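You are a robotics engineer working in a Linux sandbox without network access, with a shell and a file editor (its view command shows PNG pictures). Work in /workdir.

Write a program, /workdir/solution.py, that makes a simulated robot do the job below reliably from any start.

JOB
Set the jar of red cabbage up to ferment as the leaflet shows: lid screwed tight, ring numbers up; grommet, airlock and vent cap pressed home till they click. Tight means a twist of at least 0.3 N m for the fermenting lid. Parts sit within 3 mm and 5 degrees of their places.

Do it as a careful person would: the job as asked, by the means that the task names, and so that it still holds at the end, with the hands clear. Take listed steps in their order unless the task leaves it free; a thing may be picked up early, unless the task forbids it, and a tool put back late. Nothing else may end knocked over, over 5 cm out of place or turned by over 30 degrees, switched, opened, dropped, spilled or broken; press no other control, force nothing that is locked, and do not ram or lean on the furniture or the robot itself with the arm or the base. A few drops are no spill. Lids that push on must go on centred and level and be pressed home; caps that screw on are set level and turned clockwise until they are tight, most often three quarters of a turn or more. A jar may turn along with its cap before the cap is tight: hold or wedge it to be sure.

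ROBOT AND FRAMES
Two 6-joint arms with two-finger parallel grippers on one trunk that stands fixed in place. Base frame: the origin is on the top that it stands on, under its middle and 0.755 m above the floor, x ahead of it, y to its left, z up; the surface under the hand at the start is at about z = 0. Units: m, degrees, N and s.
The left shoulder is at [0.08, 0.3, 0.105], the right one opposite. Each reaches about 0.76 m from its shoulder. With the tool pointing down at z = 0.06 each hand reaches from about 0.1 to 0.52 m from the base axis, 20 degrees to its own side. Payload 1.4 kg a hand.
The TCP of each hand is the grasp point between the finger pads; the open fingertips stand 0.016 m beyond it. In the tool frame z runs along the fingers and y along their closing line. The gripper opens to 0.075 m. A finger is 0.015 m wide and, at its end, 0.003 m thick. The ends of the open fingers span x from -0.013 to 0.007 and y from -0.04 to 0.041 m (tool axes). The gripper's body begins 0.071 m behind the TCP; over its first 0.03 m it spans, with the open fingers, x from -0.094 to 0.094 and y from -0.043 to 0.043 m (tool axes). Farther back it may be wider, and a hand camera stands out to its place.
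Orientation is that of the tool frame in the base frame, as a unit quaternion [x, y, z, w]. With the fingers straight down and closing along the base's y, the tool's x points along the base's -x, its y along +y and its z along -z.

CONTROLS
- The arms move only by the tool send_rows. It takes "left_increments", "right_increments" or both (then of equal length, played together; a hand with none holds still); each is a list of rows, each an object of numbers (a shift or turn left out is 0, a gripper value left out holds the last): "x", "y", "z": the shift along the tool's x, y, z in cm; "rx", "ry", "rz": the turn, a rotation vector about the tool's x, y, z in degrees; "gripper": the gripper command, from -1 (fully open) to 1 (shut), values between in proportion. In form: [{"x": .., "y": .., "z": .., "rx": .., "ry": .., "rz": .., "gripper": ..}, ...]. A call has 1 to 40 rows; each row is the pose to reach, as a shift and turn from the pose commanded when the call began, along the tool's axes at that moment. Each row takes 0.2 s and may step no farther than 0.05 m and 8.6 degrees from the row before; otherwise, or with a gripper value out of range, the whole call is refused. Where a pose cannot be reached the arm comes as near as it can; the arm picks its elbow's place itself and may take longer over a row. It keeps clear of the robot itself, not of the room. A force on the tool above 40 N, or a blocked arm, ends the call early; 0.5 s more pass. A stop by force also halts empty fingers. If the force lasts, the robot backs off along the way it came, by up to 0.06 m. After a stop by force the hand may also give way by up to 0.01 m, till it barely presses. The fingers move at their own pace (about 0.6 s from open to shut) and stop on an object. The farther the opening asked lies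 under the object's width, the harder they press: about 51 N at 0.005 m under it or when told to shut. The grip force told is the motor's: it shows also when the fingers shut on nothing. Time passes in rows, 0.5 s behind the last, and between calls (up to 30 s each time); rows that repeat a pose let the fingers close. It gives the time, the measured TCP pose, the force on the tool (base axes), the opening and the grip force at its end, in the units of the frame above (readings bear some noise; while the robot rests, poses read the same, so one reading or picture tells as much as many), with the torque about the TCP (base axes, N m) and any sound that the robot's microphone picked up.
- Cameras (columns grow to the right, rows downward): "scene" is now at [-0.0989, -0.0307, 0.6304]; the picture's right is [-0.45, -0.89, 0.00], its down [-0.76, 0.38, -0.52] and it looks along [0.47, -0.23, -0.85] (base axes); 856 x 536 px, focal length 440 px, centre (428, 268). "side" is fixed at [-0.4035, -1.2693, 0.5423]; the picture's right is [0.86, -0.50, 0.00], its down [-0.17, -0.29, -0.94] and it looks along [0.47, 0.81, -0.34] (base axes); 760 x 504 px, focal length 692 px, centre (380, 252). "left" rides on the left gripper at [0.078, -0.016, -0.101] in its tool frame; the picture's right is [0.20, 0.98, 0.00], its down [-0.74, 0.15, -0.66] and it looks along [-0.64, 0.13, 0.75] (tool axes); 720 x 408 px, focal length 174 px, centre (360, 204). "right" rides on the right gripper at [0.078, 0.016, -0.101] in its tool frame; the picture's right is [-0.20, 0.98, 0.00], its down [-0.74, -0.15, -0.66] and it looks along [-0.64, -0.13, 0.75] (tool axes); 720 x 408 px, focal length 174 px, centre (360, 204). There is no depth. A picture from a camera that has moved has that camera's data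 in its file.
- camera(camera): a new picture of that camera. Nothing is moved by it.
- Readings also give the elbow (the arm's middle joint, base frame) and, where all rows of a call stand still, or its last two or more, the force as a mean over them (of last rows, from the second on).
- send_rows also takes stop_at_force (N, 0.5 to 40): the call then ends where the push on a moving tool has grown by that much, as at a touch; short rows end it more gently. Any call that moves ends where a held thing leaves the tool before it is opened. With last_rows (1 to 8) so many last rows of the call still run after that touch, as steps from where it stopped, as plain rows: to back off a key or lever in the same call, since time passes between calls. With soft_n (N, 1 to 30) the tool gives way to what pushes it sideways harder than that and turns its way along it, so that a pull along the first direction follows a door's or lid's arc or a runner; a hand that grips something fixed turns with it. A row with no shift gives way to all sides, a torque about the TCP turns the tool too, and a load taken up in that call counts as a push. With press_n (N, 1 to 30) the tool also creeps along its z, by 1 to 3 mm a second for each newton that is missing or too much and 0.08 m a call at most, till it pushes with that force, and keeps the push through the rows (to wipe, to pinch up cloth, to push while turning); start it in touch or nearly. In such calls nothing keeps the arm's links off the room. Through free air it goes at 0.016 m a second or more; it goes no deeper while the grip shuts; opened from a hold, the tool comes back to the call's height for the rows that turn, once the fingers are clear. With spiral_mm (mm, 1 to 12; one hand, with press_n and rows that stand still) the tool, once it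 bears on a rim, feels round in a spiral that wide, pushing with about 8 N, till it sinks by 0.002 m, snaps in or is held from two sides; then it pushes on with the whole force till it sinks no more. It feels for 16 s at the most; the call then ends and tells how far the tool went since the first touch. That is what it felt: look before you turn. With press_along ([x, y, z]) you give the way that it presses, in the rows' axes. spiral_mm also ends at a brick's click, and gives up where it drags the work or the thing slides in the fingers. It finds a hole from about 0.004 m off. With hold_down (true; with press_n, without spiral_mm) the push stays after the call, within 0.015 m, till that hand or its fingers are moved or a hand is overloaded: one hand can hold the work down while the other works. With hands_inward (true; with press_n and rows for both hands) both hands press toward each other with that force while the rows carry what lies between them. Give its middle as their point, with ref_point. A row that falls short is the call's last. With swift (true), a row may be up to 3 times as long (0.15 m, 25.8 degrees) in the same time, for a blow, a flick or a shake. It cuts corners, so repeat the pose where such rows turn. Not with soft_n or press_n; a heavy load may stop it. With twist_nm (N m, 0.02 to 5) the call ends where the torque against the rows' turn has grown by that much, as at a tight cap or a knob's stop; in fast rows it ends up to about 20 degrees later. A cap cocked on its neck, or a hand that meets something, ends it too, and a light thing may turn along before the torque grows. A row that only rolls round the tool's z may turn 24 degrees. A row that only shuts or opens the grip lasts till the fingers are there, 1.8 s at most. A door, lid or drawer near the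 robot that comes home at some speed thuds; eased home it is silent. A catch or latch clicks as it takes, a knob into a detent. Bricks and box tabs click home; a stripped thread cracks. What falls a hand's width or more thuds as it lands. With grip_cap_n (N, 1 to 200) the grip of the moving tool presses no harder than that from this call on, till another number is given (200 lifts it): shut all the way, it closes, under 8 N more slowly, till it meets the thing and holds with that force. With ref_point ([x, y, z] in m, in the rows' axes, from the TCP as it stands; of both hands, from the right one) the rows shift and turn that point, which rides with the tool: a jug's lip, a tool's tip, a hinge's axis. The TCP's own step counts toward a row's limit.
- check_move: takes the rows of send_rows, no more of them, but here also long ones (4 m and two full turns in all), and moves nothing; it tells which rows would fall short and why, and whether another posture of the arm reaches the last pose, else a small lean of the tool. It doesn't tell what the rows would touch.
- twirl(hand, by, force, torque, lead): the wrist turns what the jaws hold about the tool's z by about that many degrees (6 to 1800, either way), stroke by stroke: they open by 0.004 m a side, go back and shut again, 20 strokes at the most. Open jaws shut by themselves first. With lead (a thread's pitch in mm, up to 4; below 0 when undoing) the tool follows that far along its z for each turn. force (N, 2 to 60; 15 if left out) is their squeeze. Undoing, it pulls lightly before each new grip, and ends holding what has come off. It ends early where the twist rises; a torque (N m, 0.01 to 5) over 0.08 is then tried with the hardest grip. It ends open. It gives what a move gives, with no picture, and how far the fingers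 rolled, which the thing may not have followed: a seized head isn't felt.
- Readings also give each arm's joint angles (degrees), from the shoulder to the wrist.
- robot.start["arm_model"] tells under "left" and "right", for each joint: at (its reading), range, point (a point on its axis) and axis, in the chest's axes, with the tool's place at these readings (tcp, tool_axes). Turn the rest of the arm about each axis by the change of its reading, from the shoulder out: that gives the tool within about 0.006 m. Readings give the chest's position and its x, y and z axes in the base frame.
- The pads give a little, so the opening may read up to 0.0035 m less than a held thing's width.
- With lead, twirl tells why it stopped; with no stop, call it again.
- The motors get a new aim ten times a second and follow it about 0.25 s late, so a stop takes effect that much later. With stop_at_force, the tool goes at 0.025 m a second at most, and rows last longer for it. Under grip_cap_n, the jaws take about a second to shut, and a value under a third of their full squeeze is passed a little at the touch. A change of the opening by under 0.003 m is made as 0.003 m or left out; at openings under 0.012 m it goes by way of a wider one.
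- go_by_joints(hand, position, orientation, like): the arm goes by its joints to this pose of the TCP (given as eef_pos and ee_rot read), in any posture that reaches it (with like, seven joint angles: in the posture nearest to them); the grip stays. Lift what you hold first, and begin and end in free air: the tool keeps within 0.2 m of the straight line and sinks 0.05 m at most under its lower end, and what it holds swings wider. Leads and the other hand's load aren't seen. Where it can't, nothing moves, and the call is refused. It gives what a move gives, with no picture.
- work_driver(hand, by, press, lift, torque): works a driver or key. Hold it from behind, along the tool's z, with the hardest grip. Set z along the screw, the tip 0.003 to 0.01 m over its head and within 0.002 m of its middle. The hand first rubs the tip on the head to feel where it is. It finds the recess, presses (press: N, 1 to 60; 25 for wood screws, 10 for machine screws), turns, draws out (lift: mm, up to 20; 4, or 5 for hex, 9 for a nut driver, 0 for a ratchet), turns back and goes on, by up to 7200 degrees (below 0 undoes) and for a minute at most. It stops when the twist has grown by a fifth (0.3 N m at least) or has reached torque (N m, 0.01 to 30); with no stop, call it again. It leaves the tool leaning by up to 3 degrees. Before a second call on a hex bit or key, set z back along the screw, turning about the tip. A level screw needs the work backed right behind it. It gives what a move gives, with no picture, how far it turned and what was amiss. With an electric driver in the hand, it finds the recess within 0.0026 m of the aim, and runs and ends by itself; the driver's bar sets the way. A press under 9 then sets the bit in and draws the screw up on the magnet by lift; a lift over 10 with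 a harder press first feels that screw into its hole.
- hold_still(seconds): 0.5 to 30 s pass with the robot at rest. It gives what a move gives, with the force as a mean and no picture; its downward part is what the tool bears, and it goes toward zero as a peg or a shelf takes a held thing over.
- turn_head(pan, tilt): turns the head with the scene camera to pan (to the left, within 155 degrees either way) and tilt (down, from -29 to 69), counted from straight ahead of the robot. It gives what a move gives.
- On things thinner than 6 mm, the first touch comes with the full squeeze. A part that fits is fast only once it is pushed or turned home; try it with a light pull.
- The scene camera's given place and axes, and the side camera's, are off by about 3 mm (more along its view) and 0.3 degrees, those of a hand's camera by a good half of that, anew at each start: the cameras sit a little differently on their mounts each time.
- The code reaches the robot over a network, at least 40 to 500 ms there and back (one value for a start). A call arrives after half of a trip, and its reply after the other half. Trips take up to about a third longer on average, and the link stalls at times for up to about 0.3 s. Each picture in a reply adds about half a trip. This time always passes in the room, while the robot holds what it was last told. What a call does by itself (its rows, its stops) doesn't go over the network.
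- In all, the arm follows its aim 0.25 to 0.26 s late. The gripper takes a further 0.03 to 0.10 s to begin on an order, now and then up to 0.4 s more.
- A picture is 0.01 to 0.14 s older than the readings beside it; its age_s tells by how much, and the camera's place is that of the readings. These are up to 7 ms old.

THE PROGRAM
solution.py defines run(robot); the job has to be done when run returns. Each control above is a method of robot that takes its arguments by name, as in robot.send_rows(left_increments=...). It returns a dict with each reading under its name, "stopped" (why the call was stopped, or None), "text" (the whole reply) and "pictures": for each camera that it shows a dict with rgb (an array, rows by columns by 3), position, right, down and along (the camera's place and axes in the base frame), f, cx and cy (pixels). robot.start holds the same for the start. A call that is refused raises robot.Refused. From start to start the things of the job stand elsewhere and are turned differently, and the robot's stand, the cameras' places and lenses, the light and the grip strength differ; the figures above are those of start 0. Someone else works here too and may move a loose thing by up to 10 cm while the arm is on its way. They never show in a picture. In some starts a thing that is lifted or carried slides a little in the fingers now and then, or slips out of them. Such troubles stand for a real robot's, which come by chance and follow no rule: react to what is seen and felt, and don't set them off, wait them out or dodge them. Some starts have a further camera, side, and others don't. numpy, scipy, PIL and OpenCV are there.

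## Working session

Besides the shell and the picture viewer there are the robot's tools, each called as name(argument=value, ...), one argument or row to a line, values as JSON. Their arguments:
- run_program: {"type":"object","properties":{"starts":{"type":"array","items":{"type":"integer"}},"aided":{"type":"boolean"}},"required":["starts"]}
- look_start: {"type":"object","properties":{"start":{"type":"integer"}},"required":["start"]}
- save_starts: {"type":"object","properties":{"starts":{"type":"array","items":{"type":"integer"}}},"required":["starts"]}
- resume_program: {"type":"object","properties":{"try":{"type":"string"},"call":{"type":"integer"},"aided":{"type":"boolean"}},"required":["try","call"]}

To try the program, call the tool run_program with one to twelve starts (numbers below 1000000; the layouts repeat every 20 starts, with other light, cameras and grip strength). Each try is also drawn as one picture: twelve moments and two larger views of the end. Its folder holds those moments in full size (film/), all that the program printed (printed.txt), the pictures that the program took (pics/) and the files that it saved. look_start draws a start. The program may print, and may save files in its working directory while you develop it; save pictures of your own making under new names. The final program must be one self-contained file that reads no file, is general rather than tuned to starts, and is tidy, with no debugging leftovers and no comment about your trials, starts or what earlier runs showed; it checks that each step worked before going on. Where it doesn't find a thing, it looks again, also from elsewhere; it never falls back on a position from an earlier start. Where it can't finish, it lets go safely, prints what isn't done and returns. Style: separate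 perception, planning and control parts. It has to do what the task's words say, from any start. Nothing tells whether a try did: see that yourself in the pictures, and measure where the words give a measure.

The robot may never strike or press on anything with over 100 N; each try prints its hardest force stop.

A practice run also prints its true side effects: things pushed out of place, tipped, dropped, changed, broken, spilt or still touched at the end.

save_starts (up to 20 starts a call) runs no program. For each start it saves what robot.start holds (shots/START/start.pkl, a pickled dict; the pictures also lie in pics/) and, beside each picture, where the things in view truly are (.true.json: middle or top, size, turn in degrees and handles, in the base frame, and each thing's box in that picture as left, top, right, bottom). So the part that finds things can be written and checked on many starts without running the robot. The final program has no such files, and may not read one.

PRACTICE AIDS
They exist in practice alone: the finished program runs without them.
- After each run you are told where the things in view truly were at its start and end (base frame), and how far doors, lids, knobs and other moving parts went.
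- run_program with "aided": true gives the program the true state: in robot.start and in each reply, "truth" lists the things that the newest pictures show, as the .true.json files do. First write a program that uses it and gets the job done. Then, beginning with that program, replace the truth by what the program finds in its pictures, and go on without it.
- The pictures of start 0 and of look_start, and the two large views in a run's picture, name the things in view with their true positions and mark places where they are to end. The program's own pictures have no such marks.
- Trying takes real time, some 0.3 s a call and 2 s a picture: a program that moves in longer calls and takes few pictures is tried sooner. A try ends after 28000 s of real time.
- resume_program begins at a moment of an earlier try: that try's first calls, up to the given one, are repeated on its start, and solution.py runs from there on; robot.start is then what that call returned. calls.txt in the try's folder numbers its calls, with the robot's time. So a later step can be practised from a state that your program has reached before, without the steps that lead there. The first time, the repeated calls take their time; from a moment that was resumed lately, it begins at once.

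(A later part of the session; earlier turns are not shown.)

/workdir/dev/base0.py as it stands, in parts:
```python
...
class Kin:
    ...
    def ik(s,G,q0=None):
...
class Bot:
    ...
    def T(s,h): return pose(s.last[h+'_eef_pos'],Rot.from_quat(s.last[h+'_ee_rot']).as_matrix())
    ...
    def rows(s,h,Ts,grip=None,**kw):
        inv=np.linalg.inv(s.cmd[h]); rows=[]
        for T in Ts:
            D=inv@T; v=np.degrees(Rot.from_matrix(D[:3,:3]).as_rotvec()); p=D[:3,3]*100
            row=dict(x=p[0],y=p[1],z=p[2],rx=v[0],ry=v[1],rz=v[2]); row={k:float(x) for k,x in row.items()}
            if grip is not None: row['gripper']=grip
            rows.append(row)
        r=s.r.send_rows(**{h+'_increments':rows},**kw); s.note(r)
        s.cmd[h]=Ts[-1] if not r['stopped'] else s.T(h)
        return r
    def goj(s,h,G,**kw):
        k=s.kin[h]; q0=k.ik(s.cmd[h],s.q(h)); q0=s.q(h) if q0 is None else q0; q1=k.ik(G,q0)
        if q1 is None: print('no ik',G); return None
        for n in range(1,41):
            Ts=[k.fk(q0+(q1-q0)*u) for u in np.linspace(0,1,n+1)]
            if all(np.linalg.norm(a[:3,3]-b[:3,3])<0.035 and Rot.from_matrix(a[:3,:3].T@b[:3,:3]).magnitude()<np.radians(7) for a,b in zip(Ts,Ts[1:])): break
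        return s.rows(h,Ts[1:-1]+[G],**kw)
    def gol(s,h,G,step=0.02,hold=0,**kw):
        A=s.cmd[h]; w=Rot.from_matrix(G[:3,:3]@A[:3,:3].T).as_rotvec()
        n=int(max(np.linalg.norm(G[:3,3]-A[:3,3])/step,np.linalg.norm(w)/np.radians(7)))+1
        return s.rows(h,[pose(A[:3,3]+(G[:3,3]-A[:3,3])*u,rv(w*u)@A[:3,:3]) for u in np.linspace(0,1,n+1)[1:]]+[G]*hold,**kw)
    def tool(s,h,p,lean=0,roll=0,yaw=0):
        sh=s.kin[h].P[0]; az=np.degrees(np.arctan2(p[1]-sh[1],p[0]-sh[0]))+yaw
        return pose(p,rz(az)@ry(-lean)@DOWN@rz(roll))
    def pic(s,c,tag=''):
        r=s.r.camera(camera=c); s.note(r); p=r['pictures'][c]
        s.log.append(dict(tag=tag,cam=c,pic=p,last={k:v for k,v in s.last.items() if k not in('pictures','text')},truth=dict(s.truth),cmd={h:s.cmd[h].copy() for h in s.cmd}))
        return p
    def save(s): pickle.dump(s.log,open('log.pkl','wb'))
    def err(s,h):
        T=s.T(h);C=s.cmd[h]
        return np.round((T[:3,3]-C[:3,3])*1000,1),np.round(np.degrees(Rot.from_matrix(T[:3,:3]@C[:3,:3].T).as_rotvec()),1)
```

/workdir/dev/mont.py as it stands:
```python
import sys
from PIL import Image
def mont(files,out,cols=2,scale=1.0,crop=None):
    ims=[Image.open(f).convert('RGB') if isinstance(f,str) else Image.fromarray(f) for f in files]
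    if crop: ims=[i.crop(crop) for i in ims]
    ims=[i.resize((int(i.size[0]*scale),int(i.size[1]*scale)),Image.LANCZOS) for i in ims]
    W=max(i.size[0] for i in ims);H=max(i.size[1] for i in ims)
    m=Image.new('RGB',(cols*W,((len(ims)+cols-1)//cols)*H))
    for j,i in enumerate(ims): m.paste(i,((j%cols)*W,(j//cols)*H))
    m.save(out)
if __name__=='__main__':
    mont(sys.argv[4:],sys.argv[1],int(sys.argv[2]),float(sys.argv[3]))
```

View /workdir/v/a.png

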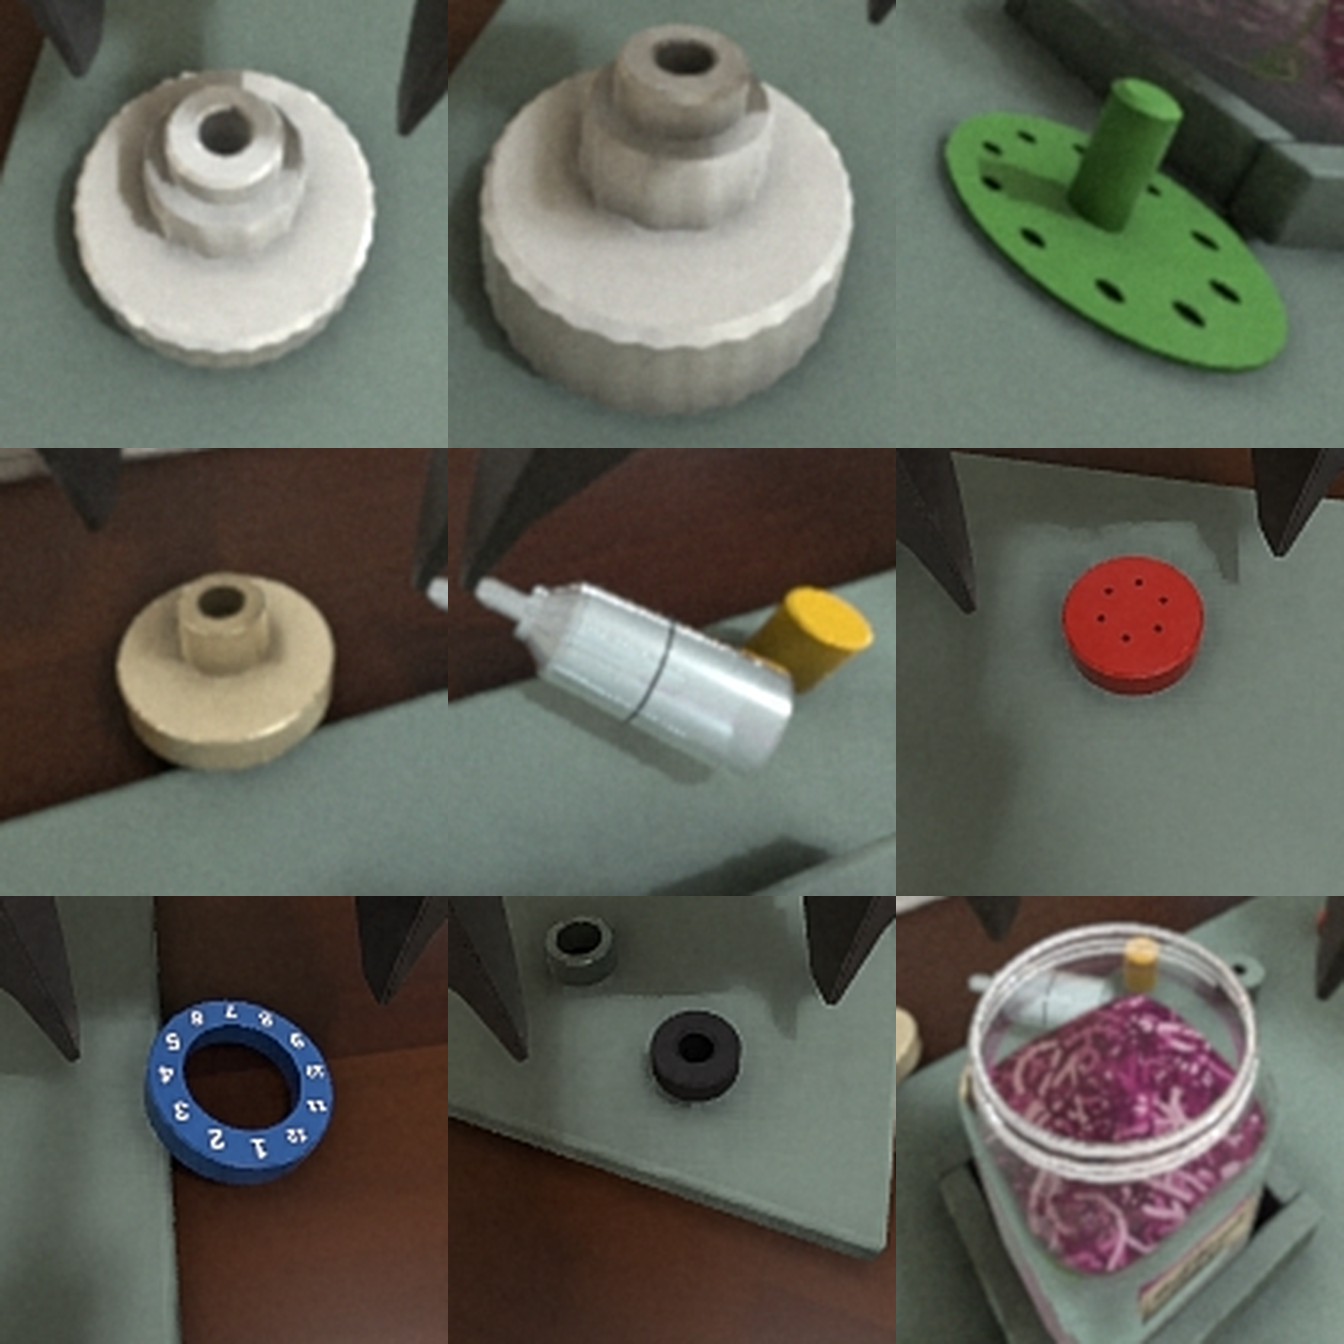

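```bash
cd /workdir; python3 - <<'EOF'
s=open('dev/base0.py').read()
s=s.replace("s.cmd[h]=Ts[-1] if not r['stopped'] else s.T(h)","short=any('reach' in k for k in r)\n        s.cmd[h]=Ts[-1] if not (r['stopped'] or short) else s.T(h)")
open('dev/base0.py','w').write(s)
EOF
cat > dev/e2.py <<'EOF'
def run(robot):
    b=Bot(robot)
    tr=b.truth
    J=np.array(tr['jar of red cabbage']['centre']); J[2]=0
    rng=np.random.default_rng(1)
    for h,sg in (('right',-1),('left',1)):
        home=b.tool(h,np.array([0.3,sg*0.35,0.22]),30)
        b.goj(h,b.tool(h,np.array([0.39,sg*0.3,0.17]),20)); b.goj(h,home)
        G=b.tool(h,J+[0,0,0.2],35)
        b.goj(h,G); print(h,b.err(h)); b.pic(h,'jar')
        if h=='right':
          for ax in range(3):
            out=[]
            for d in [1,2,3,4,5,6,5,4,3,2,1,0]:
                G2=G.copy(); G2[ax,3]+=d*0.001
                b.gol(h,G2); out.append((b.T(h)[:3,3]-G[:3,3])*1000)
                print(ax,d,np.round(out[-1],1),b.err(h)[1],b.last[h+'_wrist_force'],b.last[h+'_joint angles'])
                if d in(0,3,6): b.pic(h,'step')
        n=0
        while n<14:
            p=J+[rng.uniform(-.1,.12),sg*rng.uniform(0.0,0.3),rng.uniform(0.17,0.28)]
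            if abs(p[1]-J[1])>0.15: p[2]-=0.08
            G=b.tool(h,p,rng.uniform(0,50),rng.uniform(-50,50),rng.uniform(-20,20))
            q=b.kin[h].ik(G)
            if q is None or (q<b.kin[h].lim[:,0]+.1).any() or (q>b.kin[h].lim[:,1]-.1).any() or np.hypot(p[0]-.06,p[1]-sg*.3)<0.25: continue
            cam=G@np.array([0.078,0,-0.101,1])
            if np.hypot(*(cam[:2]-J[:2]))<0.11 and cam[2]<0.2: continue
            mid=b.tool(h,J+[0.03,sg*0.15,0.24],35)
            b.goj(h,mid); b.goj(h,G); b.gol(h,G); b.pic(h,'rand'); n+=1
            print(h,b.err(h))
        b.goj(h,mid); b.goj(h,home)
    b.pic('scene')
    b.save()
EOF
cat dev/base0.py dev/e2.py > solution.py
```

```text
(no output)
```

run_program(
  starts=[1,3],
  aided=true,
)

```text
start 1: the program ran to its end; ended at 202 s after 173 calls; force stops 0; side effects: none; picture: runs/005_start1/film.png
truly, at the start (base frame, m): press plate middle [0.199, 0.048, 0.033], turned -81.0 degrees; stoneware weight middle [0.404, 0.101, 0.028], turned 124.0 degrees; day counter ring middle [0.297, -0.27, 0.017], turned 18.0 degrees; airlock float middle [0.201, -0.288, 0.026], turned 96.0 degrees; fermenting lid middle [0.232, 0.204, 0.037], turned 37.0 degrees; grommet middle [0.286, -0.198, 0.021], turned -130.0 degrees; airlock middle [0.4, -0.219, 0.028], turned -162.0 degrees; vent cap middle [0.214, -0.349, 0.018], turned 71.0 degrees; jar of red cabbage middle [0.3, -0.07, 0.075], turned -90.0 degrees; fermenting board middle [0.3, -0.07, 0.019], turned -90.0 degrees; candlestick middle [0.693, 0.319, 0.07], turned -79.0 degrees; dinner candle middle [0.693, 0.32, 0.238], turned 105.0 degrees; candlestick middle [0.678, 0.48, 0.07], turned -92.0 degrees; dinner candle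 middle [0.678, 0.482, 0.238], turned 93.0 degrees; leaflet middle [0.665, 0.0, 0.133], turned -90.0 degrees; serving turntable middle [0.644, -0.636, 0.022], turned to -0.0 degrees (shut 0.0, open 360.0)
truly, at the end (base frame, m): press plate middle [0.199, 0.048, 0.033], turned -81.0 degrees; stoneware weight middle [0.404, 0.101, 0.028], turned 124.0 degrees; day counter ring middle [0.297, -0.27, 0.017], turned 18.0 degrees; airlock float middle [0.201, -0.288, 0.026], turned 96.0 degrees; fermenting lid middle [0.232, 0.204, 0.037], turned 37.0 degrees; grommet middle [0.286, -0.198, 0.021], turned -130.0 degrees; airlock middle [0.4, -0.219, 0.028], turned -162.0 degrees; vent cap middle [0.214, -0.349, 0.018], turned 71.0 degrees; jar of red cabbage middle [0.3, -0.07, 0.075], turned -90.0 degrees; fermenting board middle [0.3, -0.07, 0.019], turned -90.0 degrees; dinner candle middle [0.693, 0.32, 0.238], turned 105.0 degrees; dinner candle middle [0.678, 0.482, 0.238], turned 93.0 degrees; candlestick middle [0.693, 0.319, 0.07], turned -79.0 degrees; candlestick middle [0.678, 0.48, 0.07], turned -92.0 degrees
truly, parts that move: serving turntable turns from 0 (shut) to 360 (open) degrees: -0 at the start, -0 to -0 on the way, -0 at the end
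 0.1]
2 5 [0.1 0.8 1.7] [-0.3  0.1 -0. ] [-2.1, -0.4, -2.1] [44.0, -7.3, 0.0, 97.9, 54.7, 90.2, 0.1]
2 6 [-0.3  0.5  1.7] [-0.5  0.2 -0.1] [-1.0, -0.4, -2.3] [44.0, -7.3, 0.0, 97.9, 54.8, 90.2, 0.1]
2 5 [-0.2  0.5  1.8] [-0.3  0.2 -0.1] [-0.5, -0.2, -0.8] [44.0, -7.3, 0.0, 97.9, 54.8, 90.2, 0.1]
2 4 [-0.2  0.5  1.8] [-0.3  0.2 -0.1] [1.0, 1.7, -0.3] [44.0, -7.3, 0.0, 97.9, 54.8, 90.2, 0.1]
2 3 [-0.2  0.5  1.8] [-0.3  0.2 -0.1] [1.6, 1.4, 0.7] [44.0, -7.3, 0.0, 97.9, 54.8, 90.2, 0.1]
2 2 [-0.3  0.5  1.6] [-0.4  0.2 -0. ] [1.8, 2.0, 2.3] [44.0, -7.3, 0.0, 97.9, 54.8, 90.2, 0.1]
2 1 [-0.5  0.1  0.1] [-0.5  0.2 -0.1] [1.1, 1.9, 2.1] [44.0, -7.3, 0.0, 98.2, 54.6, 90.2, 0.1]
2 0 [-0.5  0.   0.1] [-0.5  0.2 -0.1] [1.4, 0.7, 1.9] [44.0, -7.3, 0.0, 98.2, 54.6, 90.2, 0.1]
right (array([1. , 3. , 3.3]), array([0.6, 0. , 0.3]))
right (array([-1.6, -0.1,  1.8]), array([-0.1, -0.4, -0.1]))
right (array([-4.7, -5. , -3.7]), array([-0.6,  0.5, -0.7]))
right (array([ 0.2, -3.6, -1.7]), array([-0.1, -0.3, -0.4]))
right (array([-0.9, -1.3, -1.6]), array([-0.6, -0.1,  0.1]))
right (array([-4.2, -2.5, -1. ]), array([-0.5,  0.5,  0.3]))
right (array([-0.8,  1.2,  0.6]), array([ 0.2, -0.2,  0.5]))
right (array([-2.6,  2.2, -0.6]), array([ 0.2, -0.4,  0.5]))
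right (array([-0.2, -3.7, -0.9]), array([-0. , -0.6, -0.1]))
right (array([0.6, 2. , 6.2]), array([ 0.4, -1.3,  0.2]))
right (array([ 1.1, -1.7,  2.7]), array([-0.3, -0.2, -0.3]))
right (array([-1.4,  0.9,  2. ]), array([ 0.6, -0.4, -0.4]))
right (array([-4. ,  1.6, -3. ]), array([0.1, 0.3, 1. ]))
right (array([-3.1, -2.7,  1.9]), array([-0.1,  0.1, -0.7]))
left (array([-0.9,  3.9, -0.4]), array([ 0. ,  0.1, -0. ]))
left (array([-0.4,  0.3,  1.2]), array([ 0.4,  0.2, -0.2]))
left (array([ 1.7, -2.5,  4. ]), array([-0.6, -1.1, -0.7]))
left (array([ 0.3,  2.6, -1. ]), array([0.5, 0.3, 0.5]))
left (array([ 0.9, -0.5, -0.3]), array([ 0.9,  0.1, -0.2]))
left (array([ 0.8,  1.5, -4.2]), array([ 0.6, -0.1, -0.3]))
left (array([-1.7,  2.3,  1.4]), array([ 0. , -0.6,  0.2]))
left (array([-0.3,  0.6,  0.8]), array([-0.1, -0.1, -0.3]))
left (array([-0.9,  0.6, -1.2]), array([ 0.9, -0.1,  0.1]))
left (array([-1.4, -5.4,  3.4]), array([-1.3, -0.4, -0.6]))
left (array([-2.2,  0.3, -1. ]), array([0.3, 0.7, 0.5]))
left (array([1.1, 1.9, 1.5]), array([ 0.8, -0.4,  0.1]))
left (array([1.8, 3.5, 1.4]), array([-0.2, -0.3,  1.1]))
left (array([ 0.6, -0.6, -0.9]), array([ 0.9,  0.3, -0.7]))
left (array([ 1.5,  1.4, -1. ]), array([0.5, 0.3, 0.8]))

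start 3: the program ran to its end; ended at 207 s after 173 calls; force stops 0; side effects: none; picture: runs/005_start3/film.png
truly, at the start (base frame, m): press plate middle [0.278, 0.068, 0.033], turned -64.0 degrees; stoneware weight middle [0.401, 0.103, 0.028], turned -86.0 degrees; day counter ring middle [0.184, -0.242, 0.017], turned -108.0 degrees; airlock float middle [0.324, -0.245, 0.026], turned -108.0 degrees; fermenting lid middle [0.199, 0.187, 0.037], turned -85.0 degrees; grommet middle [0.315, -0.173, 0.021], turned -90.0 degrees; airlock middle [0.413, -0.305, 0.028], turned -59.0 degrees; vent cap middle [0.346, -0.32, 0.018], turned 99.0 degrees; jar of red cabbage middle [0.3, -0.07, 0.075], turned -90.0 degrees; candlestick middle [0.645, 0.319, 0.07], turned -73.0 degrees; dinner candle middle [0.645, 0.32, 0.238], turned 111.0 degrees; fermenting board middle [0.3, -0.07, 0.019], turned -90.0 degrees; candlestick middle [0.649, 0.474, 0.07], turned -83.0 degrees; dinner candle middle [0.649, 0.475, 0.238], turned 101.0 degrees; leaflet middle [0.665, 0.0, 0.133], turned -90.0 degrees
truly, at the end (base frame, m): press plate middle [0.278, 0.068, 0.033], turned -64.0 degrees; stoneware weight middle [0.401, 0.103, 0.028], turned -86.0 degrees; day counter ring middle [0.184, -0.242, 0.017], turned -108.0 degrees; airlock float middle [0.324, -0.245, 0.026], turned -108.0 degrees; fermenting lid middle [0.199, 0.187, 0.037], turned -85.0 degrees; grommet middle [0.315, -0.173, 0.021], turned -90.0 degrees; airlock middle [0.413, -0.305, 0.028], turned -59.0 degrees; vent cap middle [0.346, -0.32, 0.018], turned 99.0 degrees; jar of red cabbage middle [0.3, -0.07, 0.075], turned -90.0 degrees; fermenting board middle [0.3,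 -0.07, 0.019], turned -90.0 degrees; dinner candle middle [0.645, 0.32, 0.238], turned 111.0 degrees; dinner candle middle [0.649, 0.475, 0.238], turned 101.0 degrees; candlestick middle [0.645, 0.319, 0.07], turned -73.0 degrees; candlestick middle [0.649, 0.474, 0.07], turned -83.0 degrees
.2, 54.3, 90.2, 0.1]
2 5 [-0.6  0.9  1.3] [-0.2  0.1  0.1] [-1.6, -0.9, -3.7] [44.0, -7.3, 0.0, 98.0, 54.6, 90.2, 0.1]
2 6 [-0.1  1.4  3.2] [-0.2  0.1  0. ] [-1.4, -1.7, -2.6] [44.0, -7.3, 0.0, 97.6, 54.8, 90.2, 0.1]
2 5 [0.1 1.2 3.3] [-0.2 -0.1 -0. ] [-0.8, -0.5, -0.7] [44.0, -7.3, 0.0, 97.6, 54.8, 90.2, 0.1]
2 4 [0.2 1.1 3.3] [-0.2 -0.1 -0. ] [-1.6, -0.2, -0.8] [44.0, -7.3, 0.0, 97.6, 54.8, 90.2, 0.1]
2 3 [-0.1  1.4  3.3] [-0.2 -0.1 -0. ] [-0.3, 0.7, 0.1] [44.1, -7.3, 0.0, 97.6, 54.7, 90.2, 0.1]
2 2 [-0.4  0.7  1.5] [-0.3  0.1 -0. ] [0.3, 2.5, 2.8] [44.0, -7.3, 0.0, 98.0, 54.6, 90.2, 0.1]
2 1 [-0.2  0.3  0.6] [-0.3  0.1 -0. ] [0.8, 1.9, 1.7] [44.0, -7.3, 0.0, 98.2, 54.5, 90.2, 0.0]
2 0 [ 0.   0.6 -0.3] [-0.3  0.1 -0. ] [1.0, 1.5, 2.4] [44.0, -7.3, 0.0, 98.4, 54.3, 90.2, 0.1]
right (array([0.6, 0.2, 3.6]), array([0.6, 0.4, 0.5]))
right (array([-0.5,  0.3, -1. ]), array([-0.3, -0.2, -0.3]))
right (array([-1.8, -3.2, -3. ]), array([-0.5,  0.5, -1.1]))
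right (array([ 2.5, -4.7, -1.1]), array([-0.1, -0.4, -0.9]))
right (array([ 2.1, -2.5, -1.1]), array([-0.7,  0. , -0.4]))
right (array([-4.6, -2.4, -1.6]), array([-0.7,  0.5,  0.1]))
right (array([-0.6,  3.1, -0.8]), array([ 0.2, -0.5,  0.6]))
right (array([-3.6,  4.2,  3. ]), array([ 0.5, -0.2,  0.8]))
right (array([ 1.2, -4.5,  0.9]), array([-0. , -0.8, -0.1]))
right (array([4.5, 0.4, 4.7]), array([ 0.2, -1.1,  0.7]))
right (array([1.3, 1.6, 5.1]), array([-0.3, -0.3, -0.1]))
right (array([-1.7,  1.5,  4.1]), array([ 0.8, -0.5, -0.5]))
right (array([1.1, 1.6, 3. ]), array([0.2, 0.4, 1.2]))
right (array([ 0.5, -0.9,  2.7]), array([-0.1, -0.1, -0.8]))
left (array([-1.8,  4.9, -0.1]), array([0.5, 0.5, 0.5]))
left (array([ 1.9, -0.4, -2.4]), array([ 0.2,  0.3, -0.1]))
left (array([ 0.4, -2.1,  3.2]), array([-0.6, -0.8, -0.4]))
left (array([1.1, 0.9, 0.8]), array([0.4, 0.3, 0.5]))
left (array([ 0.2, -0.2, -1.4]), array([ 0.8,  0.3, -0.4]))
left (array([0.8, 0.6, 0.4]), array([ 0.7,  0.2, -0.6]))
left (array([-1.4,  0.1,  1.3]), array([ 0. , -0.7,  0.2]))
left (array([-3.1,  1. ,  3.5]), array([-0.4,  0. , -0.4]))
left (array([ 2.9,  1.8, -0.2]), array([ 0.6, -0.1,  0.3]))
left (array([ 0.6, -1.3,  4.1]), array([-1. , -0.1, -0.1]))
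left (array([-0.4, -1.7, -0.1]), array([0.4, 0.6, 0.2]))
left (array([ 1.5,  2.8, -0.1]), array([ 1. , -0.2,  0.1]))
left (array([2.7, 0.1, 1.3]), array([-0.3, -0.3,  0.5]))
left (array([ 1.9, -1.6,  1.3]), array([ 0.5,  0.3, -0.4]))
left (array([0.6, 0.9, 0.4]), array([0.6, 0.4, 0.8]))
```

```bash
cd /workdir; head -38 runs/005_start1/printed.txt | cut -c1-130
```

```text
right (array([-5.3, -3.4, -1.1]), array([-0.6,  0.7,  0.2]))
0 1 [-3.8 -2.5 -0.6] [-0.3  0.5  0.3] [-2.1, -1.9, -1.7] [43.9, -8.2, 0.0, 99.2, 54.6, 89.8, 0.0]
0 2 [-3.  -2.8 -1.8] [-0.4  0.6  0.1] [-2.0, -1.0, -1.2] [43.7, -8.0, 0.0, 99.1, 54.6, 89.8, -0.1]
0 3 [-2.1 -2.5 -2.4] [-0.6  0.7  0.1] [-2.7, -1.6, -2.5] [43.7, -7.8, 0.0, 99.1, 54.5, 89.8, -0.1]
0 4 [-0.5 -3.1 -2.2] [-0.5  0.6  0.1] [-2.7, -1.2, -2.4] [43.4, -7.6, 0.0, 98.9, 54.5, 89.8, -0.4]
0 5 [ 0.4 -2.8 -1.9] [-0.6  0.5 -0.1] [-2.2, -1.5, -2.3] [43.3, -7.4, 0.0, 98.7, 54.5, 89.8, -0.4]
0 6 [ 1.4 -2.7 -2.5] [-0.6  0.5 -0.1] [-2.4, -1.2, -2.4] [43.2, -7.3, 0.0, 98.7, 54.4, 89.8, -0.5]
0 5 [ 1.6 -2.4 -2.3] [-0.6  0.4 -0.1] [-2.8, -0.8, -0.2] [43.2, -7.3, 0.0, 98.7, 54.3, 89.8, -0.5]
0 4 [ 1.4 -2.3 -2.2] [-0.5  0.4  0.1] [-0.3, 0.4, -0.8] [43.3, -7.3, 0.0, 98.7, 54.3, 89.8, -0.5]
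0 3 [ 1.5 -2.3 -2.2] [-0.5  0.4  0.1] [-1.1, 0.5, -1.4] [43.3, -7.3, 0.0, 98.7, 54.3, 89.8, -0.5]
0 2 [ 1.1 -2.  -2. ] [-0.5  0.4  0.2] [0.8, 0.1, -0.6] [43.4, -7.3, 0.0, 98.7, 54.3, 89.8, -0.5]
0 1 [ 0.7 -1.5 -2. ] [-0.5  0.4  0.2] [1.8, -0.9, -0.5] [43.5, -7.3, 0.0, 98.7, 54.3, 89.8, -0.5]
0 0 [-0.8 -0.5 -2. ] [-0.4  0.4  0.4] [0.3, 0.5, 0.9] [43.8, -7.4, 0.0, 98.7, 54.3, 89.9, -0.3]
1 1 [-0.9 -0.3 -2. ] [-0.4  0.4  0.4] [1.5, -0.4, 0.4] [43.8, -7.4, 0.0, 98.7, 54.3, 89.9, -0.3]
1 2 [-1.6  0.7 -1.9] [-0.5  0.4  0.5] [1.2, -0.8, -0.3] [44.0, -7.4, 0.0, 98.7, 54.3, 89.9, -0.1]
1 3 [-1.8  1.1 -1.9] [-0.5  0.4  0.5] [-0.5, -1.4, -2.0] [44.1, -7.3, 0.0, 98.7, 54.3, 90.0, -0.1]
1 4 [-2.6  1.8 -1.9] [-0.5  0.4  0.5] [-0.5, -1.2, -1.2] [44.3, -7.3, 0.0, 98.7, 54.3, 90.1, 0.1]
1 5 [-3.5  2.7 -1.7] [-0.5  0.4  0.5] [-0.6, -1.7, -2.7] [44.6, -7.4, 0.0, 98.6, 54.3, 90.2, 0.4]
1 6 [-3.3  3.9 -1. ] [-0.4  0.3  0.4] [-1.4, -2.4, -2.8] [44.8, -7.3, 0.0, 98.4, 54.3, 90.4, 0.5]
1 5 [-3.   3.7 -1. ] [-0.4  0.3  0.4] [0.0, -1.8, -0.9] [44.7, -7.2, 0.0, 98.4, 54.3, 90.3, 0.5]
1 4 [-2.4  3.2 -0.8] [-0.3  0.2  0.2] [-0.3, 0.1, -0.6] [44.6, -7.3, 0.0, 98.4, 54.3, 90.3, 0.5]
1 3 [-1.9  2.8 -0.9] [-0.3  0.3  0.1] [-0.5, 1.0, 0.3] [44.4, -7.3, 0.0, 98.4, 54.3, 90.3, 0.4]
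1 2 [-1.5  2.1 -0.9] [-0.3  0.3  0.1] [1.7, 0.8, 1.6] [44.3, -7.3, 0.0, 98.4, 54.3, 90.3, 0.4]
1 1 [-0.7  1.5 -0.9] [-0.4  0.2 -0. ] [0.3, 1.5, 1.3] [44.2, -7.3, 0.0, 98.4, 54.3, 90.3, 0.3]
1 0 [-0.7  1.3 -0.9] [-0.4  0.2 -0. ] [0.8, 1.9, 1.4] [44.1, -7.3, 0.0, 98.4, 54.3, 90.3, 0.2]
2 1 [-0.7  1.4 -0.9] [-0.4  0.2 -0. ] [0.1, 0.5, 0.0] [44.2, -7.3, 0.0, 98.4, 54.3, 90.3, 0.3]
2 2 [-0.6  1.2 -0.8] [-0.4  0.2  0.1] [-0.5, 0.2, -0.6] [44.1, -7.3, 0.0, 98.4, 54.3, 90.3, 0.2]
2 3 [-0.4  1.  -0.8] [-0.4  0.3  0.1] [-1.9, -0.1, -3.0] [44.1, -7.3, 0.0, 98.4, 54.3, 90.2, 0.2]
2 4 [-0.3  0.9  0.2] [-0.3  0.3  0.1] [-1.3, 0.1, -2.6] [44.0, -7.3, 0.0, 98.2, 54.5, 90.2, 0.1]
2 5 [0.1 0.8 1.7] [-0.3  0.1 -0. ] [-2.1, -0.4, -2.1] [44.0, -7.3, 0.0, 97.9, 54.7, 90.2, 0.1]
2 6 [-0.3  0.5  1.7] [-0.5  0.2 -0.1] [-1.0, -0.4, -2.3] [44.0, -7.3, 0.0, 97.9, 54.8, 90.2, 0.1]
2 5 [-0.2  0.5  1.8] [-0.3  0.2 -0.1] [-0.5, -0.2, -0.8] [44.0, -7.3, 0.0, 97.9, 54.8, 90.2, 0.1]
2 4 [-0.2  0.5  1.8] [-0.3  0.2 -0.1] [1.0, 1.7, -0.3] [44.0, -7.3, 0.0, 97.9, 54.8, 90.2, 0.1]
2 3 [-0.2  0.5  1.8] [-0.3  0.2 -0.1] [1.6, 1.4, 0.7] [44.0, -7.3, 0.0, 97.9, 54.8, 90.2, 0.1]
2 2 [-0.3  0.5  1.6] [-0.4  0.2 -0. ] [1.8, 2.0, 2.3] [44.0, -7.3, 0.0, 97.9, 54.8, 90.2, 0.1]
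2 1 [-0.5  0.1  0.1] [-0.5  0.2 -0.1] [1.1, 1.9, 2.1] [44.0, -7.3, 0.0, 98.2, 54.6, 90.2, 0.1]
2 0 [-0.5  0.   0.1] [-0.5  0.2 -0.1] [1.4, 0.7, 1.9] [44.0, -7.3, 0.0, 98.2, 54.6, 90.2, 0.1]
right (array([1. , 3. , 3.3]), array([0.6, 0. , 0.3]))
```

```bash
cd /workdir; cat > dev/vis0.py <<'EOF'
import numpy as np, cv2, pickle
from scipy.spatial.transform import Rotation as Rot
np.set_printoptions(linewidth=200,precision=4,suppress=True)
def pose(p,R):
    T=np.eye(4);T[:3,:3]=R;T[:3,3]=p;return T
def rv(v): return cv2.Rodrigues(np.asarray(v,float))[0]
class View:
    def __init__(s,pic):
        s.rgb=pic['rgb'].astype(np.float32); s.f=pic['f']; s.c=np.array([pic['cx'],pic['cy']])-0.5
        s.T=pose(pic['position'],Rot.from_matrix(np.c_[pic['right'],pic['down'],pic['along']]).as_matrix()); s.T0=s.T.copy()
        b=cv2.GaussianBlur(s.rgb,(0,0),0.8)+4
        s.gr=np.log(b[...,1]/b[...,0]); s.h,s.w=s.gr.shape
    def cam(s,X): return (X-s.T[:3,3])@s.T[:3,:3]
    def proj(s,X):
        c=s.cam(X); return c[...,:2]/np.maximum(c[...,2:],1e-3)*s.f+s.c
    def ray(s,uv):
        uv=np.asarray(uv,float); d=np.concatenate([(uv-s.c)/s.f,np.ones(uv.shape[:-1]+(1,))],-1); return d@s.T[:3,:3].T
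    def onz(s,uv,z):
        d=s.ray(uv); return s.T[:3,3]+d*((z-s.T[2,3])/d[...,2:])
    def samp(s,im,uv):
        return cv2.remap(im,uv[...,0].astype(np.float32),uv[...,1].astype(np.float32),cv2.INTER_LINEAR,borderMode=cv2.BORDER_REPLICATE)
def board_pts(v,c,hx=0.12,hy=0.31,bev=0.002):
    X=[];Tn=[];O=[]
    for o,t,h,l in (((1,0,0),(0,1,0),hx,hy),((-1,0,0),(0,1,0),hx,hy),((0,1,0),(1,0,0),hy,hx),((0,-1,0),(1,0,0),hy,hx)):
        o=np.array(o,float);t=np.array(t,float)
        u=np.arange(-l+0.008,l-0.007,0.005)
        base=np.array([c[0],c[1],0])+o*(h-bev)
        out=(v.T[:3,3]-base)@o>0
        base[2]=bev if out else 0.012-bev
        d=v.T[:3,3]-base; n=np.cross(d,t); n/=np.linalg.norm(n); n*=np.sign(n@o)
        X.append(base+bev*n+u[:,None]*t);Tn.append(np.tile(t,(len(u),1)));O.append(np.tile(n,(len(u),1)))
    return np.concatenate(X),np.concatenate(Tn),np.concatenate(O)
def normals(v,X,Tn,O):
    uv=v.proj(X); t=v.proj(X+Tn*1e-4)-uv; t/=np.linalg.norm(t,axis=1)[:,None]+1e-12
    n=np.c_[t[:,1],-t[:,0]]; n*=np.sign(((v.proj(X+O*1e-4)-uv)*n).sum(1))[:,None]
    return uv,t,n
def jac_cam(v,X,n):
    c=v.cam(X); g=np.c_[n*v.f/c[:,2:],-(n*c[:,:2]).sum(1)*v.f/c[:,2]**2]@v.T[:3,:3].T
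    return np.c_[-g,-np.cross(X-v.T[:3,3],g)]
def fit_board(v,c,ranges=(40,30,15,8,4,3,3),sp=0.01,sr=0.08,**kw):
    P=np.diag([1/sp**2]*3+[1/sr**2]*3)
    for R in ranges:
        X,Tn,O=board_pts(v,c,**kw); uv,t,n=normals(v,X,Tn,O)
        ok=(v.cam(X)[:,2]>0.02)&(uv>3).all(1)&(uv[:,0]<v.w-4)&(uv[:,1]<v.h-4)
        X,uv,t,n=X[ok],uv[ok],t[ok],n[ok]
        W=6 if R>4 else 3
        k=np.arange(-R-W,R+W+1)
        pr=sum(v.samp(v.gr,uv[:,None]+k[None,:,None]*n[:,None]+j*t[:,None]) for j in(-1,0,1))/3
        pr=np.clip(pr,-0.35,0.05)
        ker=np.r_[np.ones(W),0,-np.ones(W)]/W
        sc=cv2.filter2D(pr,-1,ker[None])[:,W:-W]
        i=sc.argmax(1); good=(sc.max(1)>0.15)&(i>0)&(i<2*R); d=(i-R).astype(float)
        if R<=4:
            kk=np.arange(-3,3.01,0.25)
            pc=sum(v.samp(v.rgb,uv[:,None]+(d[:,None]+kk)[:,:,None]*n[:,None]+j*t[:,None]) for j in(-1,0,1))/3
            a=pc[:,:4].mean(1);b=pc[:,-4:].mean(1); e=a-b
            al=np.clip(((pc-b[:,None])*e[:,None]).sum(2)/((e*e).sum(1)[:,None]+1e-6),-.2,1.2)
            g=al[:,:-4]-al[:,4:]; j=np.clip(g.argmax(1),2,g.shape[1]-3); r=np.arange(len(j))
            den=g[r,j-2]-2*g[r,j]+g[r,j+2]
            d=d+kk[j+2]+0.25*np.clip((g[r,j-2]-g[r,j+2])/np.minimum(den,-1e-6),-2,2)
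        X,n,tgt=X[good],n[good],(uv+d[:,None]*n)[good]
        for it in range(6):
            r=((tgt-v.proj(X))*n).sum(1); J=jac_cam(v,X,n)
            s=max(0.4,R/5 if R>4 else 0.4)*(2 if it<2 else 1)
            w=1/(1+(r/s)**2)/s**2/4
            e=np.r_[v.T0[:3,3]-v.T[:3,3],Rot.from_matrix(v.T0[:3,:3]@v.T[:3,:3].T).as_rotvec()]
            H=J.T@(J*w[:,None])+P
            dx=np.linalg.solve(H,J.T@(w*r)+P@e)
            v.T=pose(v.T[:3,3]+dx[:3],rv(dx[3:])@v.T[:3,:3])
    v.cov=np.linalg.inv(H); v.dbg=(tgt,r)
    return len(r),np.median(np.abs(r))
def overlay(v,curves,scale=2,crop=None,pts=None):
    im=cv2.resize(v.rgb.astype(np.uint8),None,fx=scale,fy=scale,interpolation=cv2.INTER_CUBIC)
    for X,col in curves:
        ok=v.cam(X)[:,2]>0.01
        for p in (v.proj(X[ok])+0.5)*scale-0.5:
            if np.abs(p).max()<1e4: cv2.circle(im,(int(round(p[0]*16)),int(round(p[1]*16))),8,col,-1,cv2.LINE_AA,4)
    if pts is not None:
        for p in (pts+0.5)*scale-0.5: cv2.circle(im,(int(round(p[0]*16)),int(round(p[1]*16))),12,(255,255,0),-1,cv2.LINE_AA,4)
    if crop is not None: im=im[max(0,int(crop[1]*scale)):int(crop[3]*scale),max(0,int(crop[0]*scale)):int(crop[2]*scale)]
    return im
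EOF
cat > dev/t1.py <<'EOF'
import sys; sys.path.insert(0,'dev')
from vis0 import *
from mont import mont
L=pickle.load(open('runs/005_start1/log.pkl','rb'))
ims=[]
for i,e in enumerate(L):
    v=View(e['pic']); c=e['truth']['fermenting board']['centre']
    n,m=fit_board(v,c)
    sd=np.sqrt(np.diag(v.cov))
    print(i,e['cam'],e['tag'],n,round(m,2),np.round((v.T[:3,3]-v.T0[:3,3])*1000,1),np.round(np.degrees(Rot.from_matrix(v.T[:3,:3]@v.T0[:3,:3].T).as_rotvec()),2),np.round(sd[:3]*1000,1),np.round(np.degrees(sd[3:]),2))
    if i in (0,12,15,26): ims.append(overlay(v,[(board_pts(v,c)[0],(255,0,0))],1,pts=v.dbg[0]))
mont(ims,'v/a.png',2)
EOF
python3 dev/t1.py
```

```text
0 right jar 109 0.03 [-1.9 -2.3 -1.7] [ 0.39 -0.87  0.66] [2.8 2.4 2.4] [0.17 0.63 0.16]
1 right step 109 0.04 [-2.7 -1.  -1.1] [ 0.33 -0.83  0.8 ] [2.8 2.3 2.3] [0.17 0.62 0.15]
2 right step 108 0.04 [-3.2 -0.7 -1.2] [ 0.26 -0.98  0.73] [2.9 2.3 2.3] [0.18 0.62 0.16]
3 right step 107 0.04 [-2.6 -1.8 -1.5] [ 0.37 -0.91  0.81] [2.9 2.3 2.3] [0.18 0.62 0.16]
4 right step 107 0.04 [-1.6 -2.3 -1.4] [ 0.38 -0.88  0.66] [2.9 2.3 2.3] [0.18 0.62 0.16]
5 right step 107 0.04 [-2.1 -1.7 -1.3] [ 0.33 -0.87  0.62] [2.9 2.3 2.3] [0.18 0.62 0.16]
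6 right step 105 0.04 [-1.8 -1.7 -1.7] [ 0.37 -0.89  0.64] [2.9 2.4 2.3] [0.19 0.62 0.17]
7 right step 105 0.04 [-2.7 -1.3 -1.4] [ 0.36 -0.88  0.86] [2.9 2.4 2.3] [0.19 0.62 0.17]
8 right step 105 0.04 [-2.5 -1.8 -1.1] [ 0.39 -0.84  0.86] [2.9 2.4 2.3] [0.19 0.63 0.17]
9 right step 104 0.03 [-2.6 -1.2 -1.2] [ 0.37 -0.86  0.85] [2.9 2.4 2.3] [0.19 0.62 0.17]
10 right step 104 0.04 [-2.3 -1.2 -1.3] [ 0.34 -0.86  0.82] [3.  2.4 2.3] [0.2  0.62 0.18]
11 right step 103 0.04 [-2.  -1.7 -1.4] [ 0.37 -0.83  0.86] [2.9 2.4 2.3] [0.2  0.62 0.18]
12 right step 104 0.04 [-2.5 -0.5 -1.3] [ 0.25 -0.89  0.75] [2.9 2.4 2.3] [0.19 0.62 0.17]
13 right rand 92 0.08 [ 0.4 -1.2  1.4] [-0.08 -0.52  0.7 ] [9.8 4.4 8.1] [0.39 1.8  0.82]
14 right rand 151 0.05 [-0.1 -2.7 -0.7] [ 0.51 -1.25  0.62] [2.  0.5 0.6] [0.06 0.42 0.04]
15 right rand 116 0.04 [-2.3 -2.2 -0.9] [ 0.25 -1.3   0.34] [4.4 3.9 3.1] [0.43 0.66 0.35]
16 right rand 149 0.04 [-1.9 -1.8 -0.6] [ 0.39 -1.06  0.4 ] [4.  2.6 2.2] [0.27 0.64 0.16]
17 right rand 117 0.03 [-4.1  0.3 -1.7] [ 0.21 -1.08  0.52] [3.2 6.1 2.2] [0.41 0.49 0.43]
18 right rand 121 0.03 [-4.   0.6 -1.6] [ 0.32 -0.72  0.58] [2.4 5.4 1.6] [0.38 0.4  0.38]
19 right rand 70 0.06 [-1.2  2.  -0.7] [-0.05 -0.64  0.38] [7.1 5.4 3. ] [1.32 1.17 0.58]
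20 right rand 102 0.04 [-0.6  1.2 -1.1] [ 0.13 -0.55  0.46] [7.7 8.3 7.7] [1.24 1.11 0.69]
21 right rand 131 0.06 [-3.1 -0.7 -1.4] [ 0.43 -0.95  0.39] [2.  5.7 1.2] [0.48 0.34 0.32]
22 right rand 105 0.03 [ 0.7 -0.4  0.8] [ 0.28 -0.55  0.49] [9.3 5.4 8.5] [0.69 1.51 0.57]
23 right rand 43 0.07 [ 0.6 -0.5  0.6] [-0.53 -0.53  0.4 ] [9.1 8.6 9.5] [1.71 2.08 1.09]
24 right rand 84 0.04 [0.4 0.  0.4] [ 0.2  -0.39 -0.05] [9.1 8.1 5.9] [0.99 1.33 1.2 ]
25 right rand 101 0.03 [0.4 0.6 0. ] [ 0.05 -0.51  0.48] [9.5 7.6 5.9] [0.71 1.29 1.15]
26 right rand 92 0.08 [ 5.4 -8.8  1.8] [-0.04  0.11  0.39] [8.1 6.8 3.2] [0.4  1.64 0.18]
27 left jar 144 0.09 [-1.8 -1.9 -0.4] [0.29 1.16 1.97] [1.9 2.1 1.2] [0.16 0.37 0.12]
28 left rand 131 0.07 [-0.4 -1.3 -0.6] [-0.53  0.89  1.67] [2.2 3.  1.4] [0.21 0.23 0.28]
29 left rand 57 0.24 [ -6.8 -13.5 -14.7] [ 3.63 -2.11  0.57] [9.1 7.2 7.2] [0.91 1.38 0.86]
30 left rand 82 0.07 [-2.   0.3  0.6] [0.18 1.05 2.31] [5.3 8.2 2. ] [0.1  1.3  0.07]
31 left rand 85 0.08 [-0.2  1.   0.6] [-0.82  1.19  1.3 ] [8.6 8.1 7.2] [1.06 1.21 0.81]
32 left rand 106 0.09 [ 0.1 -1.3  1. ] [-0.46  0.54  2.04] [0.9 0.9 1.8] [0.13 0.35 0.12]
33 left rand 82 0.25 [  2.6 -16.8   1.6] [ 4.06  0.93 -0.58] [6.4 0.8 1.2] [0.12 1.27 0.13]
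34 left rand 194 0.18 [-5.3  4.4 -6.3] [-0.47 -0.07  1.47] [0.8 1.6 1.1] [0.13 0.18 0.07]
35 left rand 191 0.21 [-2.7  0.1 -0.3] [0.07 0.71 1.97] [0.6 0.9 1.5] [0.1  0.27 0.08]
36 left rand 165 0.15 [-6.9 -5.7 -3.7] [0.3  0.   2.25] [1.2 2.3 1.2] [0.16 0.21 0.17]
37 left rand 112 0.23 [1.9 0.  8. ] [ 4.96  0.89 -3.5 ] [ 8.6 10.   3.2] [0.17 1.92 0.09]
38 left rand 190 0.13 [-3.5 -4.7  0.6] [0.58 0.74 2.37] [0.8 1.2 1.4] [0.13 0.25 0.08]
39 left rand 146 0.07 [-3.1 -5.3  1.6] [1.01 1.22 2.32] [2.8 3.  1.5] [0.25 0.47 0.13]
40 left rand 86 0.06 [ 0.6  0.9 -1.3] [-0.4   0.22  1.9 ] [1.8 3.  3.5] [0.29 0.62 0.34]
41 left rand 162 0.07 [-1.4  0.1  2.2] [0.26 1.63 1.88] [2.2 3.6 2.2] [0.13 0.49 0.1 ]
42 scene  238 0.2 [-14.6  -2.4 -13.1] [-0.16 -1.98  0.05] [1.3 3.5 1.2] [0.19 0.13 0.13]
```

View /workdir/v/a.png

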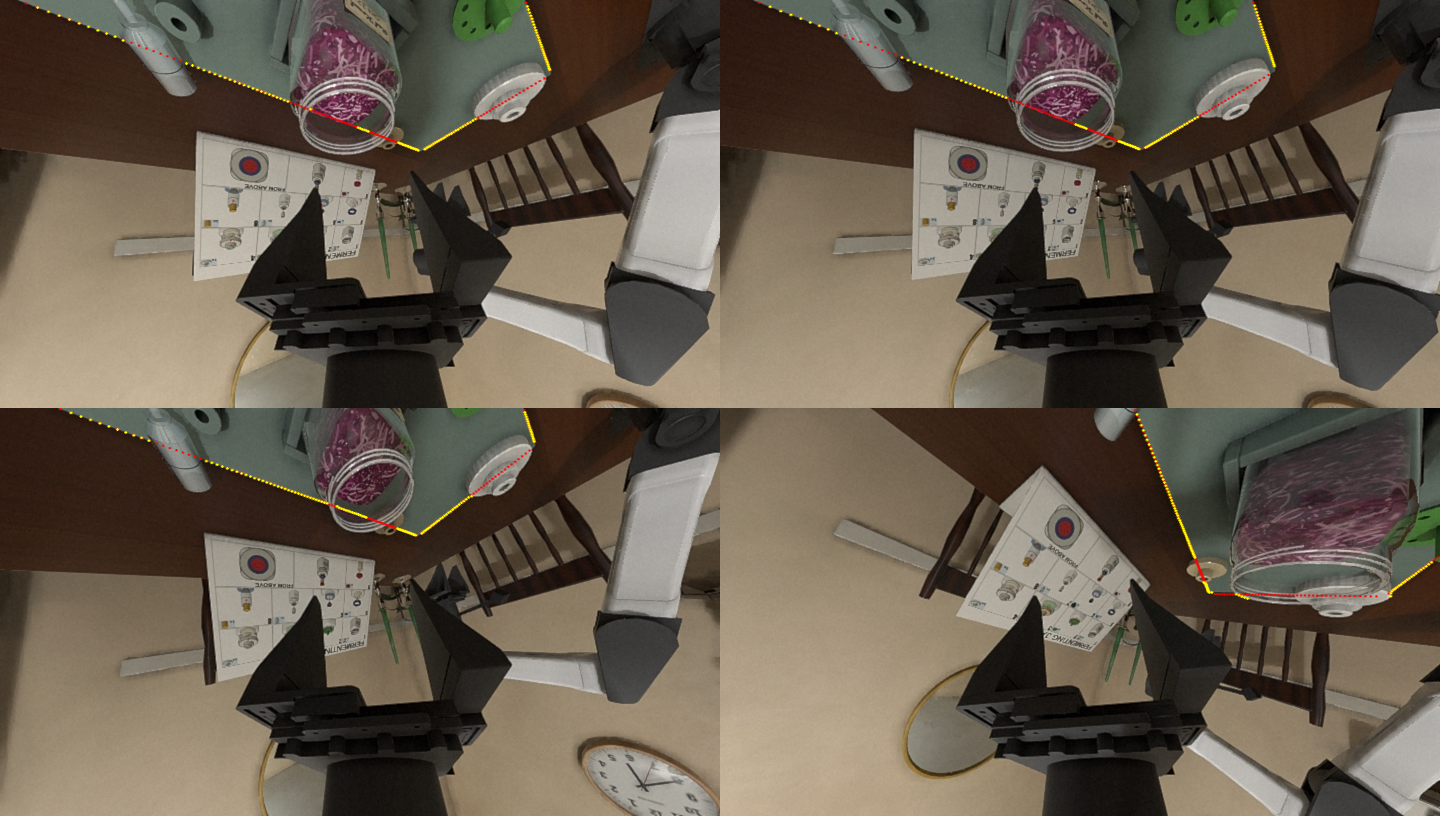

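```bash
cd /workdir; cat > dev/t2.py <<'EOF'
import sys; sys.path.insert(0,'dev')
from vis0 import *
from mont import mont
L=pickle.load(open('runs/005_start1/log.pkl','rb'))
L4=pickle.load(open('runs/004_start4/log.pkl','rb'))
def cr(e,x,y,w=110,h=75,s=3):
    im=e['pic']['rgb'][max(0,y-h):y+h,max(0,x-w):x+w]; im=(255*(im/255.)**0.7).astype(np.uint8)
    return cv2.resize(im,None,fx=s,fy=s,interpolation=cv2.INTER_CUBIC)
ims=[cr(L[42],450,255),cr(L[42],580,275),cr(L4[0],150,160),cr(L4[1],130,120),cr(L4[10],330,110),cr(L4[5],370,80)]
mont(ims,'v/a.png',2)
EOF
python3 dev/t2.py
```

```text
(no output)
```

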